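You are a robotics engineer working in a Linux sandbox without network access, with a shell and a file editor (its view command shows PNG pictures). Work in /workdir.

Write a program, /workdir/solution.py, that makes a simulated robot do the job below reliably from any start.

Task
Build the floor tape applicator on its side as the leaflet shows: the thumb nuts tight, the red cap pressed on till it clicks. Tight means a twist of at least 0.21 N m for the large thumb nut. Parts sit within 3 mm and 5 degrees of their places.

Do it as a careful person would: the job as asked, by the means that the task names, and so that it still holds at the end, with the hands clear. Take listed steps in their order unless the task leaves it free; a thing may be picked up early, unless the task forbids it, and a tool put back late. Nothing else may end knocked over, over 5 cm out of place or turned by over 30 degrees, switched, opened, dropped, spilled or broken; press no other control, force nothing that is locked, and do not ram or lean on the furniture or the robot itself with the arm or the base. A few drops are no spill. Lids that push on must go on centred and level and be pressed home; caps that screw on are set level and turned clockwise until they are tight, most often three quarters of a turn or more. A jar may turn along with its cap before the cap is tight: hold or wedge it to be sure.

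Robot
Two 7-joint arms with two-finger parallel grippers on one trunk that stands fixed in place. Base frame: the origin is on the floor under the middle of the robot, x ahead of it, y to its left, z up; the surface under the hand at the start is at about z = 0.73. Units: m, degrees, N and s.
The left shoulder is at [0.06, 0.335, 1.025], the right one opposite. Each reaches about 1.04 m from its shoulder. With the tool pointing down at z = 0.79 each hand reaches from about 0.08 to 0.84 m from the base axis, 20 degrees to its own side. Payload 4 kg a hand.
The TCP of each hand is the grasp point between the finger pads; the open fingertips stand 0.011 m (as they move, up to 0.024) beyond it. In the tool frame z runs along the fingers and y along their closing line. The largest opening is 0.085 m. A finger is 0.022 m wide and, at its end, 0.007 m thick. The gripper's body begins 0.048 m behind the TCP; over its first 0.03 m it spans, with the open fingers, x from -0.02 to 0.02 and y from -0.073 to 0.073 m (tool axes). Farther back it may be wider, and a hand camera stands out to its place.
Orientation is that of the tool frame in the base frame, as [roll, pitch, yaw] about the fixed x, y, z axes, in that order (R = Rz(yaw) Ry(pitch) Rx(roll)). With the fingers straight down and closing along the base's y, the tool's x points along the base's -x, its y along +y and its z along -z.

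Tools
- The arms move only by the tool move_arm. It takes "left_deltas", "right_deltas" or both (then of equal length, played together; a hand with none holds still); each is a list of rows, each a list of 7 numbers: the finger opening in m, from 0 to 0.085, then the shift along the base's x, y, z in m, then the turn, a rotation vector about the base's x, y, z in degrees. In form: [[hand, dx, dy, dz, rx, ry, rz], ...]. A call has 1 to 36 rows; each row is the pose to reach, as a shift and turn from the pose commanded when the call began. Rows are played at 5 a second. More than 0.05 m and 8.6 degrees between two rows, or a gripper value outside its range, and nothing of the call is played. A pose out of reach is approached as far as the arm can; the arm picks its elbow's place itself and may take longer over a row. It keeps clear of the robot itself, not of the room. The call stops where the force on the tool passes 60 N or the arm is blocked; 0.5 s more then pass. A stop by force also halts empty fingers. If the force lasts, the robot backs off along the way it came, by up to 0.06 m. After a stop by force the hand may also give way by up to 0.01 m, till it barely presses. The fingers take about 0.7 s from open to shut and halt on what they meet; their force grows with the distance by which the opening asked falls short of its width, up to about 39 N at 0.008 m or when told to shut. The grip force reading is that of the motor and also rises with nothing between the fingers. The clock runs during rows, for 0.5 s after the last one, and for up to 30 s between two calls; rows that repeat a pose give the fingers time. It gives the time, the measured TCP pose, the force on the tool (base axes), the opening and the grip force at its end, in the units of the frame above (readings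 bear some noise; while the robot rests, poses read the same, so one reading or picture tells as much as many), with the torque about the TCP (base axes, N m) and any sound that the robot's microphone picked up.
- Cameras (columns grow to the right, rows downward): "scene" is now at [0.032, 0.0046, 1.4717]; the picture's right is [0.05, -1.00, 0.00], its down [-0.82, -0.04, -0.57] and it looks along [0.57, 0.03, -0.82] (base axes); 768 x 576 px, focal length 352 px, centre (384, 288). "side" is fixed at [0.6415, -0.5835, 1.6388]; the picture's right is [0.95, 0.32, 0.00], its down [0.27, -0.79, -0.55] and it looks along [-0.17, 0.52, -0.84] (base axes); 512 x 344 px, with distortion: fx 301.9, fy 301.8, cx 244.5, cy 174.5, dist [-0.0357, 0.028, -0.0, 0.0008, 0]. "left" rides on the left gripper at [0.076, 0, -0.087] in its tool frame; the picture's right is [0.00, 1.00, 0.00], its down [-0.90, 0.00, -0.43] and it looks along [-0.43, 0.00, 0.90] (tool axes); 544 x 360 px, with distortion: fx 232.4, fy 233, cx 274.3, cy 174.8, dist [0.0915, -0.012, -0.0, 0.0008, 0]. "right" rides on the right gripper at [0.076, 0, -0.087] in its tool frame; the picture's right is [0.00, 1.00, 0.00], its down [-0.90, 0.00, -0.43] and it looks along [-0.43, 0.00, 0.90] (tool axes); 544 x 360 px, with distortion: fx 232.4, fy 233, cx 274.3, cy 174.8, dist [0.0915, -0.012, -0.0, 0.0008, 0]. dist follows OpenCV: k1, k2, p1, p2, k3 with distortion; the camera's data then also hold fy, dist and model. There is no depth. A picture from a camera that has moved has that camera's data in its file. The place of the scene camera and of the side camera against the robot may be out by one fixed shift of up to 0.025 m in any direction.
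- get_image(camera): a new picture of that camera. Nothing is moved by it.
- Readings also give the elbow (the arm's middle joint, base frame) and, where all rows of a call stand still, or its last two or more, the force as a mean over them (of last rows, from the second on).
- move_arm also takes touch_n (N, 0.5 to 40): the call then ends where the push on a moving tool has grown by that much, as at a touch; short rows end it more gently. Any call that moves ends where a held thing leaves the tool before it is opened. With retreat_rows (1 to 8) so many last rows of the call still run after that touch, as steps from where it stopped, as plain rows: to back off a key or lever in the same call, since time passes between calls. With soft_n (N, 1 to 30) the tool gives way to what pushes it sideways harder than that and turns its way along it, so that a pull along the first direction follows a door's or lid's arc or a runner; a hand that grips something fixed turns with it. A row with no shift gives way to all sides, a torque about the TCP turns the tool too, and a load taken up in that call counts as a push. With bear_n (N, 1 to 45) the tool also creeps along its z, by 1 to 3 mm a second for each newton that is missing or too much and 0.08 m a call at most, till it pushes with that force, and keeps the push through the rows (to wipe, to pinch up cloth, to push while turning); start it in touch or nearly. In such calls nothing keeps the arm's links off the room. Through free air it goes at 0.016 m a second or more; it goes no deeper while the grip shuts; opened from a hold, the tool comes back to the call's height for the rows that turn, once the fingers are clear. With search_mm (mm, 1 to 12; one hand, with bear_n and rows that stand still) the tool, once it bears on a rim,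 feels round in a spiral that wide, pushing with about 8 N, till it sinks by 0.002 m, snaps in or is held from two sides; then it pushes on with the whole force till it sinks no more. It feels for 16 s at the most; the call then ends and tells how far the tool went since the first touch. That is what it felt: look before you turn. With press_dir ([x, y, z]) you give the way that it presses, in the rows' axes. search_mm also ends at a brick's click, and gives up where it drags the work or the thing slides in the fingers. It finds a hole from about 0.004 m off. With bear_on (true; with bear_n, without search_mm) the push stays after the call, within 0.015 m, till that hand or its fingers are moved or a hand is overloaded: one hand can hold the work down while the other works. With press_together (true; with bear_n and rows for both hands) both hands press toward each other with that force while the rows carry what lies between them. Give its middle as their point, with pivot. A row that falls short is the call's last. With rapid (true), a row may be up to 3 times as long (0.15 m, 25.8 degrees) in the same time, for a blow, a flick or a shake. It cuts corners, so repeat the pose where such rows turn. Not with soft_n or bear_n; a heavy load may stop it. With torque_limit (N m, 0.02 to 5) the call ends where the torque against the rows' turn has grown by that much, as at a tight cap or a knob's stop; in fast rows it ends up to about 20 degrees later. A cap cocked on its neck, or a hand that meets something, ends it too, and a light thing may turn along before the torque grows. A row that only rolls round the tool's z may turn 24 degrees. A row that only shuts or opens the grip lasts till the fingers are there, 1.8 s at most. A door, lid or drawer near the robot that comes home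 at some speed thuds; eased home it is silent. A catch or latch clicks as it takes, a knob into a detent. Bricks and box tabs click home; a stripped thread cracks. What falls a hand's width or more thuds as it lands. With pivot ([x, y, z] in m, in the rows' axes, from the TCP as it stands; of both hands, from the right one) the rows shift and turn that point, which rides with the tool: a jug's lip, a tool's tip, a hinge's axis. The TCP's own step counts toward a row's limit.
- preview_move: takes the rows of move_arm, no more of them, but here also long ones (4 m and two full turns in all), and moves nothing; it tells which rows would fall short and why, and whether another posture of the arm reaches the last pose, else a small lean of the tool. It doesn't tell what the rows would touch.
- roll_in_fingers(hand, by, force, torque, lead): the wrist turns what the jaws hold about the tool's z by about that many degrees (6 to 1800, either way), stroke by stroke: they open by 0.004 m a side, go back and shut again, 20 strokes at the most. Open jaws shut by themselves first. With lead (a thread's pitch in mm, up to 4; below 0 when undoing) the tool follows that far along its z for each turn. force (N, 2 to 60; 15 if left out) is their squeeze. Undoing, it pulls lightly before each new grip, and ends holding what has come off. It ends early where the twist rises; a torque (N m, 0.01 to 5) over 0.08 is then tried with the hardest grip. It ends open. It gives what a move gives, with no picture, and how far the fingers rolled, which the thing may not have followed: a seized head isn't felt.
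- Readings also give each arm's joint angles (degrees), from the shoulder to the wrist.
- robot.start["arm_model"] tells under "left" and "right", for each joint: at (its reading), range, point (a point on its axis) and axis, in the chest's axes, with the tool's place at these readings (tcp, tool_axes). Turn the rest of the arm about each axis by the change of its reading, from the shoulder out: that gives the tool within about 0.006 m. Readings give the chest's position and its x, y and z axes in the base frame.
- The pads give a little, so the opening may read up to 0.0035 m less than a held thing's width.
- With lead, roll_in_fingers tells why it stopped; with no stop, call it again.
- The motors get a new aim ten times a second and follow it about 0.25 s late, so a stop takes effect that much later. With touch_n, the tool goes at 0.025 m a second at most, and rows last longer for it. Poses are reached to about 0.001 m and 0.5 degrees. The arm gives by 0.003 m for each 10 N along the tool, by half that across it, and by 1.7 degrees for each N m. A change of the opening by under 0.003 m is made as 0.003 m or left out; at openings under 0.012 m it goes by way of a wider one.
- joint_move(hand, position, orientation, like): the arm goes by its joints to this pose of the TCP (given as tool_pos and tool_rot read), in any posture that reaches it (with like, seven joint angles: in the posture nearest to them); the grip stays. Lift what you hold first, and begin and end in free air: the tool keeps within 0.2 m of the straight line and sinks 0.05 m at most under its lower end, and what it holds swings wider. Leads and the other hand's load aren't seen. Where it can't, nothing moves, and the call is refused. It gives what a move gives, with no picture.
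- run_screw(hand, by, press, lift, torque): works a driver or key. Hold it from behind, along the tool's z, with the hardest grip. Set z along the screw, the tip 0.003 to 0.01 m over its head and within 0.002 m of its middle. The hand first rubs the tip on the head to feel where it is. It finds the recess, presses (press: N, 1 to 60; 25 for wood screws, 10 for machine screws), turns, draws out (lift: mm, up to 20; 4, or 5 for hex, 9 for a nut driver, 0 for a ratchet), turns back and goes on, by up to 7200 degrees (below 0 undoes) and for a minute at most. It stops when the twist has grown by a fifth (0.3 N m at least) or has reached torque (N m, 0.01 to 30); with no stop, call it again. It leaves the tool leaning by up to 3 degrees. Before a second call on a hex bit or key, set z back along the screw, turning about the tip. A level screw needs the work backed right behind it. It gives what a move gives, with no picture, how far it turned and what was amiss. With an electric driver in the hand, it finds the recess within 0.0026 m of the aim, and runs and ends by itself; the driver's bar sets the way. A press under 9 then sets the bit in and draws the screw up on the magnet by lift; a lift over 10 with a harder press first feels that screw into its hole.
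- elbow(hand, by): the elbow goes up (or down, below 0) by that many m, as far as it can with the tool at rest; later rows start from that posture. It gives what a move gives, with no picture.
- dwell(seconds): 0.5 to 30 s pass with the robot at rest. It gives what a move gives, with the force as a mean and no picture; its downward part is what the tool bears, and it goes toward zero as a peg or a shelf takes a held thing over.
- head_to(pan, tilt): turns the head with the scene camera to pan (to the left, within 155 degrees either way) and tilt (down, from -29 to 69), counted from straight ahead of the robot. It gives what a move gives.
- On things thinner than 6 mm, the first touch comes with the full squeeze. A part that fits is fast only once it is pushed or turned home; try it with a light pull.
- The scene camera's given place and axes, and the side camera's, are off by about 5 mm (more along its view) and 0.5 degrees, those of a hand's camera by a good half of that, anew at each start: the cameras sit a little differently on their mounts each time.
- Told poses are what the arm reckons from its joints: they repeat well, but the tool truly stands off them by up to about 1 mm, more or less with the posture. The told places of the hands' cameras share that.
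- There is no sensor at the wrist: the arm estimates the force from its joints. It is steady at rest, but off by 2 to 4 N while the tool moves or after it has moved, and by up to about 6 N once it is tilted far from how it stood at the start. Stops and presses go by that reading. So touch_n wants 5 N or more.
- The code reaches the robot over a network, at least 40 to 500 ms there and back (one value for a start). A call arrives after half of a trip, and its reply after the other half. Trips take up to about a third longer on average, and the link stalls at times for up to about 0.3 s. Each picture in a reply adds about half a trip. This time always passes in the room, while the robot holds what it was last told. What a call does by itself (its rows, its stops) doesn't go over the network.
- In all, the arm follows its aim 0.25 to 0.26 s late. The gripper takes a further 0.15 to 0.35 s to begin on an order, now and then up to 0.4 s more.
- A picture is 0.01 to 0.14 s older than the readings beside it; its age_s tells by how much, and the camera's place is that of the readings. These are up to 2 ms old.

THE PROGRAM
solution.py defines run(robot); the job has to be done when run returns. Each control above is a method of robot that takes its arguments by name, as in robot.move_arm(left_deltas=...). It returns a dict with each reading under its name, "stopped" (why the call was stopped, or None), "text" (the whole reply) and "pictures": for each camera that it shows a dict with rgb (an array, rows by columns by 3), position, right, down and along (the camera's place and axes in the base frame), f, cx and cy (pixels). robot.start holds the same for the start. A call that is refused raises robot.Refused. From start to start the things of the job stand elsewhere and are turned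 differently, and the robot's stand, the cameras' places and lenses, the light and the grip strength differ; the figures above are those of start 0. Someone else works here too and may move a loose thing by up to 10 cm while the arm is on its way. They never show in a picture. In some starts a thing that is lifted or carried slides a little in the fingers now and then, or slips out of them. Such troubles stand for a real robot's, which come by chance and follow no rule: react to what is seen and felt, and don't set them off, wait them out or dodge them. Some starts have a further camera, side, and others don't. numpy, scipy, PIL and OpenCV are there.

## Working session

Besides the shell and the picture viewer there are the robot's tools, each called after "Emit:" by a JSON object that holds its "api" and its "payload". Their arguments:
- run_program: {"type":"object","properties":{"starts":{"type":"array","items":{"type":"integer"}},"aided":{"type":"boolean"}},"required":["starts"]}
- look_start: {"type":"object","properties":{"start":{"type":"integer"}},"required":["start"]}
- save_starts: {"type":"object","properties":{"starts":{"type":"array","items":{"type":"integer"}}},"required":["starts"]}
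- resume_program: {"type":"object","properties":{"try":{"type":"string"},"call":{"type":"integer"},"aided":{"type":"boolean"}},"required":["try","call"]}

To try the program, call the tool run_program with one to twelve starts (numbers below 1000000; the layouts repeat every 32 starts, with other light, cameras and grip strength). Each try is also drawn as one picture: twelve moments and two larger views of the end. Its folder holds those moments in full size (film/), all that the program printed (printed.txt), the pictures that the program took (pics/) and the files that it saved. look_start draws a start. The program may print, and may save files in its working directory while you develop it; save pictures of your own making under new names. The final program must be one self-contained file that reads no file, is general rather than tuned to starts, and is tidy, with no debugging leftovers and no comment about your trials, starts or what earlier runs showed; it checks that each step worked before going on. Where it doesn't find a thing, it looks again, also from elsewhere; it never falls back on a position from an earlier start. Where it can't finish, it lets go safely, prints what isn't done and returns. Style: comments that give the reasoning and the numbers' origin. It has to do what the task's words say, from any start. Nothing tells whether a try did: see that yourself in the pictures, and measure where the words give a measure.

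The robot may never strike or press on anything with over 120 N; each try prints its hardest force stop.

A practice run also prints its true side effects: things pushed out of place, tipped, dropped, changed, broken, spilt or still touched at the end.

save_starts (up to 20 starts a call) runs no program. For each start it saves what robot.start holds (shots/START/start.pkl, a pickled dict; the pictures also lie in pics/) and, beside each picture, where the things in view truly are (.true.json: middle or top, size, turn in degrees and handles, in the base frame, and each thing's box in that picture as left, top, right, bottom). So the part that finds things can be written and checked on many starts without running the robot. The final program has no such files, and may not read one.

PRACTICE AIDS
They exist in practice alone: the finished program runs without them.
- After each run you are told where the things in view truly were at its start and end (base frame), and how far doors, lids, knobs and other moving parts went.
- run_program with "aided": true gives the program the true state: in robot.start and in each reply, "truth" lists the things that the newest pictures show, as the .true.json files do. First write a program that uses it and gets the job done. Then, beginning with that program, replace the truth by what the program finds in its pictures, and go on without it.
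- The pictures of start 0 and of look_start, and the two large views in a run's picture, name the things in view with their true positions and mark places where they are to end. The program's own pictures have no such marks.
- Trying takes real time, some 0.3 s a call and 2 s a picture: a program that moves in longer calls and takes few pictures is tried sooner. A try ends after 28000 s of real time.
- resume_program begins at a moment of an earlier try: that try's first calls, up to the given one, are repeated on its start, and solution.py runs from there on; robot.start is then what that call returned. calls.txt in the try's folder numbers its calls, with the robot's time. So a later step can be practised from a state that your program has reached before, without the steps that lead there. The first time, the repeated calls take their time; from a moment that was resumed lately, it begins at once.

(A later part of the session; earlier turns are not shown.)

```bash
cd /workdir && sed -E 's/ +/ /g; s/ right p / /; s/ err \[[^]]*\]//; s/ E \[[^]]*\]//; s/\(right hand\)//' runs/010_start13/log.txt | grep -v "Tz" | cut -c1-190 | awk 'NR<=125'
```

```text
[1] t392.8 [ 434.8 -180.8 881.8] F [-0.6 0.4 -1. ] T [-0.02 -0.09 0.05] gap 0.0296 19.7 j7 67.9 
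[2] t395.3 [ 434.2 -180.5 877.3] F [-1.3 1.2 0.5] T [-0.11 -0.08 0.05] gap 0.0296 19.8 j7 67.8 {'touch_n': 6} row 9 : the force on the tool changed by as much as was asked; the 
TRUTH [0.434, -0.18, 0.858] -22.0 0 [([0.485, -0.085, 0.831], -90.0)] hand yaw -90.2
[4] t399.7 [ 433.3 -181.6 871.2] F [1.2 2.1 0.5] T [-0.12 0.25 0.13] gap 0.0296 20.2 j7 67.8 {'bear_n': 6, 'search_mm': 3} row 3 : it sank and bears again, or is held from two sides; the com
 >> ['the right tool went since the first touch: [-0.0013, -0.001, -0.0063]']
TRUTH [0.433, -0.181, 0.851] -21.0 0 [([0.485, -0.086, 0.831], -90.0)] hand yaw -90.2
[6] t401.7 [ 433.3 -181.6 871.2] F [1. 1.8 0.5] T [-0.1 0.29 0.15] gap 0.0386 0.0 j7 67.8 
[7] t403.4 [ 433.8 -181.9 871.6] F [-1.6 1.7 1. ] T [-0.08 -0.1 -0.04] gap 0.0386 0.1 j7 99.9 
 J 403.4 [-11.2 34.2 -47.4 108.7 31.9 51. 99.9]
[8] t405.4 [ 433.5 -181.6 871.2] F [0.7 0.4 1. ] T [0.05 0.15 0.04] gap 0.0296 19.7 j7 99.5 
 J 405.4 [-10.9 33.9 -47.1 109.2 32. 50.5 99.5]
TRUTH [0.433, -0.181, 0.851] -21.0 0 [([0.485, -0.086, 0.831], -90.0)] hand yaw -28.0
[10] t410.8 [ 433.1 -181.5 870.3] F [0.3 2.1 0.7] T [ 0.07 0.01 -0.03] gap 0.0296 19.8 j7 -94.1 {'torque_limit': 0.2} 
 J 410.8 [ 59. 33.9 55.2 111.3 -35.1 53.4 -94.1]
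TRUTH [0.433, -0.181, 0.85] 80.0 0 [([0.484, -0.086, 0.831], -90.0)] hand yaw 72.0
[12] t412.8 [ 433.1 -181.5 870.3] F [0.7 1. 0.1] T [ 0.02 0.05 -0.05] gap 0.0386 0.1 j7 -94.1 
[13] t416.6 [ 433.9 -181.6 870.5] F [ 0.9 0.8 -1.2] T [0.01 0.27 0.07] gap 0.0386 0.0 j7 37.3 
 J 416.6 [-24. 56.8 -83. 108.9 60.1 73.6 37.3]
[14] t418.4 [ 433.1 -181.6 870.4] F [ 0.9 1.2 -0.8] T [-0.01 0.32 0.06] gap 0.0296 19.5 j7 37.7 
 J 418.4 [-24. 56.8 -83. 108.9 60. 73.7 37.7]
TRUTH [0.433, -0.182, 0.85] 80.0 0 [([0.485, -0.086, 0.831], -90.0)] hand yaw 296.1
[16] t422.7 [ 433. -181.1 869.8] F [-1.4 -2.8 -0.3] T [0.02 0.03 0.08] gap 0.0296 19.7 j7 -103.1 {'torque_limit': 0.2} 
 J 422.7 [ 70.6 62.8 95.8 111.6 -62.6 85.4 -103.1]
TRUTH [0.433, -0.181, 0.85] 178.0 0 [([0.484, -0.085, 0.831], -90.0)] hand yaw 396.1
[18] t424.6 [ 433.3 -181.8 869.2] F [ 0.3 0.9 -0.4] T [0.02 0.05 0.04] gap 0.0378 0.0 j7 -102.7 
[19] t428.6 [ 433.4 -181.5 869.5] F [-0.8 1.6 0.6] T [-0.06 -0.13 0.04] gap 0.0378 0.0 j7 36.8 
 J 428.6 [ -9.9 33.7 -45.9 109.2 31.7 50.1 36.8]
[20] t430.1 [ 433.1 -181.5 869.5] F [-1.2 1.1 1.3] T [-0.04 0.01 -0.01] gap 0.03 19.8 j7 36.7 
 J 430.1 [ -9.8 33.7 -45.8 109.2 31.6 50.2 36.7]
TRUTH [0.433, -0.181, 0.85] 178.0 0 [([0.485, -0.085, 0.831], -90.0)] hand yaw 628.8
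[22] t436.7 [ 432.9 -181.6 868.7] F [-2.6 1.1 0.9] T [-0.14 -0.13 0. ] gap 0.03 19.8 j7 -139.5 {'torque_limit': 0.2} 
 J 436.7 [ 69.1 48.8 80.1 111.7 -52.8 69.1 -139.5]
TRUTH [0.432, -0.182, 0.849] -81.0 0 [([0.484, -0.086, 0.831], -90.0)] hand yaw 728.8
[24] t438.8 [ 433.2 -181.7 868.7] F [-0.6 1.6 0.8] T [-0.16 -0.13 0.02] gap 0.0378 0.0 j7 -139.3 
[25] t443.1 [ 433.6 -181.6 868.9] F [ 0.8 0.1 -0.1] T [0.03 0.27 0.13] gap 0.0378 0.0 j7 22.2 
 J 443.1 [-23.5 53.2 -78.7 109.2 57.3 69.3 22.2]
[26] t444.7 [ 432.8 -181.8 868.5] F [-1.5 -0.9 0.6] T [0.01 0.23 0.12] gap 0.03 19.6 j7 22.1 
 J 444.7 [-23.3 53.1 -78.5 109.1 57.1 69.4 22.1]
TRUTH [0.433, -0.182, 0.849] -81.0 0 [([0.484, -0.086, 0.831], -90.0)] hand yaw 998.1
[28] t449.3 [ 433.8 -182.3 867.7] F [-0.1 -1.3 0.5] T [-0.12 0.19 0.04] gap 0.03 19.7 j7 -129.6 {'torque_limit': 0.2} 
 J 449.3 [ 69.4 49.6 81. 112. -53.7 69.4 -129.6]
TRUTH [0.433, -0.182, 0.848] 19.0 0 [([0.484, -0.086, 0.831], -90.0)] hand yaw 1098.1
[30] t451.3 [ 433.5 -181.9 867.6] F [1.5 1.5 0.1] T [-0.19 0.27 -0.02] gap 0.0378 0.1 j7 -129.7 
[31] t455.7 [ 433.4 -181.5 867.9] F [-0.2 0.8 -0.1] T [-0.01 -0.09 0.05] gap 0.0378 0.0 j7 44.6 
 J 455.7 [-10.8 34.4 -47.3 109.5 33.1 50.1 44.6]
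[32] t457.2 [ 432.9 -181.5 867.7] F [-2. 0.8 -0.1] T [ 0.02 -0.19 0.02] gap 0.0293 20.0 j7 44.4 
 J 457.2 [-10.7 34.4 -47.2 109.5 33. 50.2 44.4]
TRUTH [0.433, -0.182, 0.848] 20.0 0 [([0.484, -0.086, 0.831], -90.0)] hand yaw 1357.8
[34] t463.4 [ 433.2 -182.3 867. ] F [-0.4 1. -1. ] T [-0.28 -0.13 0.1 ] gap 0.0293 19.7 j7 -122.2 {'torque_limit': 0.2} row 17 : the torque grew by the amount asked; the commanded pose is
 J 463.4 [ 62.7 37.8 62.8 111.8 -41.3 56.7 -122.2]
TRUTH [0.433, -0.182, 0.847] 141.0 0 [([0.484, -0.086, 0.831], -90.0)] hand yaw 1477.7
[36] t465.4 [ 433.2 -182.3 867. ] F [-0.4 0.6 -0.8] T [-0.16 -0.16 0.12] gap 0.0382 0.0 j7 -122.2 
[37] t469.5 [ 433.4 -182.1 866.9] F [-0.2 0.2 -0.2] T [-0.03 -0.03 0.1 ] gap 0.0382 0.0 j7 34.8 
 J 469.5 [-23.1 52.3 -77.1 109.2 56.5 68. 34.8]
[38] t471.1 [ 433.1 -182.1 867.4] F [-0.5 0.4 0.7] T [-0.07 0.01 0.04] gap 0.03 20.3 j7 34.9 
 J 471.1 [-23.1 52.2 -77.1 109.3 56.4 68. 34.9]
TRUTH [0.433, -0.182, 0.847] 141.0 0 [([0.484, -0.086, 0.831], -90.0)] hand yaw 1729.9
[40] t476.0 [ 433.3 -182.3 866.2] F [-1.4 -0.5 -1.7] T [-0.05 0.03 0.05] gap 0.03 20.3 j7 -115.7 {'torque_limit': 0.2} 
 J 476.0 [ 69.6 51.6 83.2 112.2 -55.6 71.6 -115.7]
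TRUTH [0.433, -0.182, 0.846] -119.0 0 [([0.484, -0.086, 0.831], -90.0)] hand yaw 1829.9
[42] t478.1 [ 433.3 -182.3 866.3] F [ 0. 1.1 -1.7] T [-0.07 0. 0.07] gap 0.0378 0.1 j7 -115.6 
[43] t482.2 [ 432.8 -182.2 866.3] F [-0.6 1.5 0.7] T [-0.16 -0.06 -0.03] gap 0.0378 0.1 j7 44.6 
 J 482.2 [ -9.1 33.4 -44.3 109.6 30.8 49. 44.6]
[44] t483.8 [ 433. -182.5 866.5] F [0.7 1.1 2.2] T [-0.1 0.02 -0.04] gap 0.03 19.8 j7 44.4 
 J 483.8 [ -9. 33.4 -44.1 109.7 30.8 48.9 44.4]
TRUTH [0.433, -0.182, 0.846] -119.0 0 [([0.484, -0.086, 0.831], -90.0)] hand yaw 2075.5
[46] t490.9 [ 432.7 -181.7 865.6] F [-2. 2. 1.7] T [-0.22 0.24 0.15] gap 0.03 19.6 j7 -134.4 {'torque_limit': 0.2} 
 J 490.9 [ 68.3 46.9 77.2 112.2 -51.5 66.2 -134.4]
TRUTH [0.432, -0.182, 0.845] -19.0 0 [([0.483, -0.086, 0.831], -90.0)] hand yaw 2175.5
[48] t492.9 [ 433.4 -182.3 864.8] F [-0.1 2.3 -0.3] T [-0.27 0.09 0.09] gap 0.0378 0.1 j7 -134.2 
[49] t497.0 [ 432.8 -182.2 865.1] F [-1.1 -0.4 -0.7] T [ 0.14 -0.05 -0.08] gap 0.0378 0.1 j7 23.7 
 J 497.0 [-23.1 53.4 -78.2 109.4 57.6 69.2 23.7]
[50] t498.6 [ 432.6 -182.3 865.2] F [-1.6 -1.5 0.5] T [ 0.24 0.06 -0.02] gap 0.03 19.6 j7 23.5 
 J 498.6 [-23. 53.4 -78.1 109.2 57.4 69.3 23.5]
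TRUTH [0.433, -0.182, 0.845] -19.0 0 [([0.484, -0.086, 0.831], -90.0)] hand yaw 2439.7
[52] t500.3 [ 432.9 -182.5 865.1] F [-0.1 1.3 -0.2] T [-0.02 0.15 -0.11] gap 0.03 19.6 j7 15.2 
[53] t501.5 [ 432.8 -182.5 865.1] F [-0.1 -0.3 -1.4] T [ 0.14 0.13 -0.02] gap 0.03 20.1 j7 6.5 
TRUTH [0.433, -0.182, 0.845] -39.0 0 [([0.484, -0.086, 0.831], -90.0)] hand yaw 2419.7
[55] t503.2 [ 432.8 -182.4 865.1] F [1.5 0.9 1.5] T [-0.13 0.27 0.05] gap 0.03 19.1 j7 -2.0 
[56] t504.5 [ 432.8 -182.4 865. ] F [ 0.4 1.3 -0.4] T [0.03 0.26 0.01] gap 0.03 20.6 j7 -10.4 
TRUTH [0.433, -0.182, 0.845] -59.0 0 [([0.484, -0.086, 0.831], -90.0)] hand yaw 2399.7
[58] t506.1 [ 432.8 -182.4 865. ] F [0. 1.1 0.1] T [-0.18 0.03 0.08] gap 0.03 19.9 j7 -18.6 
[59] t507.6 [ 432.8 -182.4 865. ] F [-0.9 2. -1.2] T [-0.16 -0.04 0.08] gap 0.03 19.8 j7 -27.3 
TRUTH [0.433, -0.182, 0.845] -79.0 0 [([0.484, -0.086, 0.831], -90.0)] hand yaw 2379.7
[61] t509.3 [ 432.8 -182.4 864.9] F [-0.6 0.7 0.6] T [-0.06 -0.03 0.07] gap 0.03 19.7 j7 -35.2 
[62] t510.5 [ 432.8 -182.3 864.9] F [0.6 0.6 0.8] T [-0.12 0.07 0.06] gap 0.03 19.6 j7 -43.5 
TRUTH [0.433, -0.182, 0.845] -99.0 0 [([0.484, -0.086, 0.831], -90.0)] hand yaw 2359.7
[64] t512.2 [ 432.7 -182.2 864.9] F [-0.5 0.1 -0.6] T [ 0.18 -0.16 0. ] gap 0.03 19.7 j7 -51.6 
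[65] t513.4 [ 432.8 -182.2 864.8] F [ 0.5 2.1 -0.5] T [-0.22 0.12 0.09] gap 0.03 19.6 j7 -60.1 
TRUTH [0.433, -0.182, 0.845] -119.0 0 [([0.484, -0.086, 0.831], -90.0)] hand yaw 2339.7
[67] t515.0 [ 432.8 -182.2 864.8] F [-1.3 0.8 0.1] T [ 0.1 -0.26 -0.02] gap 0.03 19.0 j7 -67.9 
[68] t516.2 [ 432.8 -182.2 864.7] F [ 0.8 -0.9 0.5] T [ 0.22 0.21 -0.05] gap 0.03 19.6 j7 -75.7 
TRUTH [0.433, -0.182, 0.845] -139.0 0 [([0.484, -0.086, 0.831], -90.0)] hand yaw 2319.7
[70] t517.9 [ 432.9 -182.1 864.7] F [ 0.8 1.5 -0.7] T [-0.24 0.2 0.14] gap 0.03 20.2 j7 -84.4 
[71] t519.1 [ 432.9 -182.1 864.7] F [-0.7 0.5 -0.3] T [-0.04 0. 0.04] gap 0.03 20.3 j7 -92.3 
TRUTH [0.433, -0.182, 0.845] -159.0 0 [([0.484, -0.086, 0.831], -90.0)] hand yaw 2299.7
[73] t520.8 [ 433. -182.1 864.6] F [0.8 0.5 0.3] T [-0.06 0.22 0.03] gap 0.03 19.7 j7 -99.8 
[74] t522.7 [ 433. -182.1 864.6] F [ 1.1 0.9 -1. ] T [-0.14 0.12 0.03] gap 0.03 19.5 j7 -107.5 
TRUTH [0.433, -0.182, 0.845] -179.0 0 [([0.484, -0.086, 0.831], -90.0)] hand yaw 2279.7
[76] t524.4 [ 433.1 -181.8 865.3] F [ 0. 2.3 -0.5] T [ 0. -0.13 -0.06] gap 0.03 19.7 j7 -116.1 
[77] t525.6 [ 433.3 -182.2 864.8] F [ 0.7 0.5 -0.4] T [0.08 0.06 0.06] gap 0.03 19.7 j7 -123.6 
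TRUTH [0.433, -0.182, 0.845] 162.0 0 [([0.484, -0.086, 0.831], -90.0)] hand yaw 2259.7
[79] t527.2 [ 433.6 -182.3 864.9] F [0.7 0.5 0.4] T [0.08 0.16 0.06] gap 0.03 20.0 j7 -131.3 
[80] t528.7 [ 432.9 -182. 864.5] F [0.4 1.8 0.2] T [-0.2 0.09 0.1 ] gap 0.03 20.1 j7 -139.2 
TRUTH [0.433, -0.182, 0.845] 141.0 0 [([0.484, -0.086, 0.831], -90.0)] hand yaw 2239.7
[82] t530.4 [ 432.9 -181.8 865. ] F [ 0.4 0.3 -1.2] T [-0.02 0.19 -0.01] gap 0.03 19.4 j7 -147.9 
[83] t531.7 [ 433.4 -182.1 864.7] F [ 0.1 0.6 -0.2] T [ 0.06 -0.01 -0.08] gap 0.03 19.7 j7 -155.9 
TRUTH [0.433, -0.182, 0.845] 121.0 0 [([0.484, -0.086, 0.831], -90.0)] hand yaw 2219.7
[85] t533.4 [ 433.8 -182.4 864.7] F [0.3 2.3 0.9] T [-0.14 0.02 -0.01] gap 0.03 19.5 j7 -163.8 
[86] t534.6 [ 432.8 -181.8 865. ] F [0. 0.4 1.2] T [ 0.12 -0.08 -0.06] gap 0.03 20.8 j7 -166.7 
TRUTH [0.433, -0.182, 0.845] 101.0 0 [([0.484, -0.086, 0.831], -90.0)] hand yaw 2199.7
[88] t536.2 [ 432.9 -182.3 864.5] F [-0.6 1.4 1.7] T [ 0. -0.03 -0.02] gap 0.03 19.4 j7 -170.2 
[89] t537.4 [ 432.8 -181.9 865. ] F [-0.9 3. 0.7] T [-0.16 -0.07 0.01] gap 0.03 20.1 j7 -173.9 
TRUTH [0.433, -0.182, 0.845] 82.0 0 [([0.484, -0.086, 0.831], -90.0)] hand yaw 2179.7
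[91] t540.0 [ 432.9 -182.1 864.7] F [-0.7 2. 0.3] T [-0.08 -0.04 0.03] gap 0.0378 0.0 j7 -173.8 
[92] t545.3 [ 433.2 -182. 865.2] F [0.5 0.9 1.7] T [-0.18 0.06 0.12] gap 0.0378 0.0 j7 67.0 
 J 545.3 [-23.7 54.4 -79.5 109.5 58.5 69.8 67. ]
[93] t546.9 [ 433. -182.7 864.9] F [ 1.3 0.4 -0.2] T [-0.16 0.21 0.13] gap 0.03 20.2 j7 66.9 
 J 546.9 [-23.7 54.3 -79.4 109.6 58.4 69.8 66.9]
TRUTH [0.433, -0.182, 0.844] 82.0 0 [([0.484, -0.086, 0.831], -90.0)] hand yaw 2483.5
[95] t548.5 [ 432.9 -182.7 864.9] F [-1. -1.2 -0.3] T [-0.25 -0.19 -0.01] gap 0.03 19.8 j7 58.0 
[96] t549.8 [ 432.8 -182.7 864.8] F [-0.5 -2.6 -0.3] T [0.08 0.13 0.17] gap 0.03 19.7 j7 49.7 
TRUTH [0.433, -0.182, 0.844] 61.0 0 [([0.484, -0.086, 0.831], -90.0)] hand yaw 2463.5
[98] t551.5 [ 432.6 -182.6 864.8] F [-0.5 -1.2 -0.3] T [-0.16 0.05 0.04] gap 0.03 19.9 j7 40.4 
[99] t552.8 [ 432.5 -182.6 864.8] F [-1.1 -1.6 0.4] T [-0.18 0.07 0.08] gap 0.03 19.7 j7 32.0 
```

```bash
cd /workdir && sed -E 's/ +/ /g; s/ right p / /; s/ err \[[^]]*\]//; s/ E \[[^]]*\]//; s/\(right hand\)//' runs/010_start13/log.txt | grep -v "Tz" | cut -c1-130 | awk 'NR>125' | sed -E 's/ gap.*j7/ j7/; s/\[\(\[0.48.*\)\]//'
```

```text
TRUTH [0.433, -0.182, 0.844] 41.0 0  hand yaw 2443.5
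[101] t554.5 [ 432.5 -182.6 864.7] F [-2.6 -0.9 0.7] T [-0.12 0.09 0.14] j7 24.0 
[102] t555.8 [ 432.6 -182.5 864.7] F [-3.6 -0.9 -0.3] T [ 0.05 -0.2 0. ] j7 15.5 
TRUTH [0.433, -0.182, 0.844] 22.0 0  hand yaw 2423.5
[104] t557.5 [ 432.6 -182.6 864.6] F [-3. 1.1 -0.3] T [-0.14 0.22 0.05] j7 7.3 
[105] t558.7 [ 432.6 -182.5 864.6] F [-3.4 0.2 0.6] T [-0.21 -0.07 0.09] j7 -0.7 
TRUTH [0.433, -0.182, 0.844] 1.0 0  hand yaw 2403.5
[107] t560.4 [ 432.6 -182.5 864.6] F [-0.6 0.8 1.1] T [-0.2 -0.07 0.24] j7 -9.3 
[108] t561.8 [ 432.8 -182. 864.5] F [1.4 1.1 0.6] T [0.04 0.4 0.13] j7 -17.4 
TRUTH [0.433, -0.182, 0.844] -9.0 0  hand yaw 2383.5
[110] t563.5 [ 433.3 -181.8 864.5] F [0.1 2. 1.3] T [-0.33 -0.01 0.34] j7 -24.7 
[111] t564.7 [ 433.2 -181.9 864.4] F [-1. 0.4 -0.7] T [-0.02 -0.17 0.31] j7 -33.1 
TRUTH [0.433, -0.182, 0.844] -20.0 0  hand yaw 2363.5
[113] t567.1 [ 432.9 -181.9 864.4] F [-2. 1.4 0.8] T [0.01 0.02 0.07] j7 -40.7 
[114] t568.3 [ 433.4 -181.5 864.8] F [0.7 1.4 0.4] T [-0.09 0.26 0.16] j7 -49.0 
TRUTH [0.432, -0.182, 0.844] -22.0 0  hand yaw 2343.5
[116] t570.1 [ 433.2 -181.7 865.2] F [-0.8 2.5 -0.9] T [-0.33 0.13 0.21] j7 -57.3 
[117] t571.3 [ 433.1 -181.6 865.4] F [-1.4 0.6 0.4] T [0.01 0.02 0.28] j7 -64.9 
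TRUTH [0.431, -0.181, 0.844] -22.0 0  hand yaw 2323.5
[119] t573.8 [ 433.9 -182.4 865.7] F [ 2.8 -0.2 0.2] T [-0.06 0.1 0.06] j7 -73.0 
[120] t575.1 [ 432.2 -182.1 865.4] F [-0.5 1.3 1.1] T [-0.13 0.37 0.13] j7 -80.4 
TRUTH [0.43, -0.181, 0.844] -22.0 0  hand yaw 2303.5
[122] t576.9 [ 433. -183.4 865.3] F [-0.5 -1.2 -1.7] T [-0.17 0.15 0.19] j7 -88.9 
[123] t578.2 [ 432.4 -183.4 865.3] F [-3.7 -3.3 1.2] T [-0.04 -0.19 0.3 ] j7 -97.0 
TRUTH [0.431, -0.181, 0.844] -22.0 0  hand yaw 2283.5
[125] t579.9 [ 432. -183.7 865.2] F [-2.4 -3.1 1.1] T [-0.12 0.05 0.29] j7 -104.6 
[126] t581.0 [ 431.2 -183.4 864.8] F [-5. -2.7 3.1] T [0.03 0.08 0.31] j7 -113.4 
TRUTH [0.43, -0.179, 0.844] -23.0 0  hand yaw 2263.5
[128] t582.7 [ 431.5 -182.8 864.7] F [-5.2 -1. 1.1] T [-0.09 0.14 0.23] j7 -121.4 
[129] t584.7 [ 432.9 -182.5 864.5] F [-0.7 0.6 -0.1] T [0.05 0.19 0.14] j7 -129.2 
TRUTH [0.433, -0.181, 0.844] -22.0 0  hand yaw 2243.5
[131] t586.3 [ 432.6 -182.3 865.5] F [-3.9 -1.6 -1. ] T [ 0.33 -0.11 0.26] j7 -137.0 
[132] t587.5 [ 433.1 -181.9 865.1] F [-2. 0.1 -0.6] T [ 0.16 -0.37 0.16] j7 -145.2 
TRUTH [0.434, -0.181, 0.844] -22.0 0  hand yaw 2223.5
[134] t590.1 [ 432.9 -181.9 865. ] F [-0.5 -0.1 -0.7] T [ 0.12 -0.12 0.01] j7 -145.4 
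[135] t595.0 [ 433.1 -182.8 864.8] F [-0.1 -0.1 -0.4] T [0.04 0.06 0.04] j7 74.8 
 J 595.0 [-24.2 65.9 -91.8 109.3 66.7 83.2 74.8]
[136] t596.6 [ 433.3 -181.4 864.9] F [1.2 2. 0.5] T [0.13 0.13 0.08] j7 74.6 
 J 596.6 [-24. 65.8 -91.7 109.2 66.7 83.2 74.6]
TRUTH [0.433, -0.181, 0.844] -22.0 0  hand yaw 2498.9
[138] t598.2 [ 433.3 -181.3 864.8] F [ 0.6 4.3 -1.5] T [0.03 0.05 0.09] j7 65.6 
[139] t599.4 [ 433.1 -181.2 864.8] F [1.1 4.8 0.3] T [-0.08 0.14 0.3 ] j7 56.7 
TRUTH [0.433, -0.181, 0.844] -22.0 0  hand yaw 2478.9
[141] t601.2 [ 433.5 -181.8 864.6] F [ 0. 3. -0.4] T [ 0.12 -0.24 0.24] j7 47.3 
[142] t602.4 [ 433.5 -181.7 864.6] F [0.5 3.5 0. ] T [-0.1 -0.16 0.08] j7 37.7 
TRUTH [0.433, -0.181, 0.844] -22.0 0  hand yaw 2458.9
[144] t604.1 [ 432.5 -182.2 864.7] F [ 1.1 0.4 -0.6] T [0.1 0.21 0.46] j7 29.2 
```

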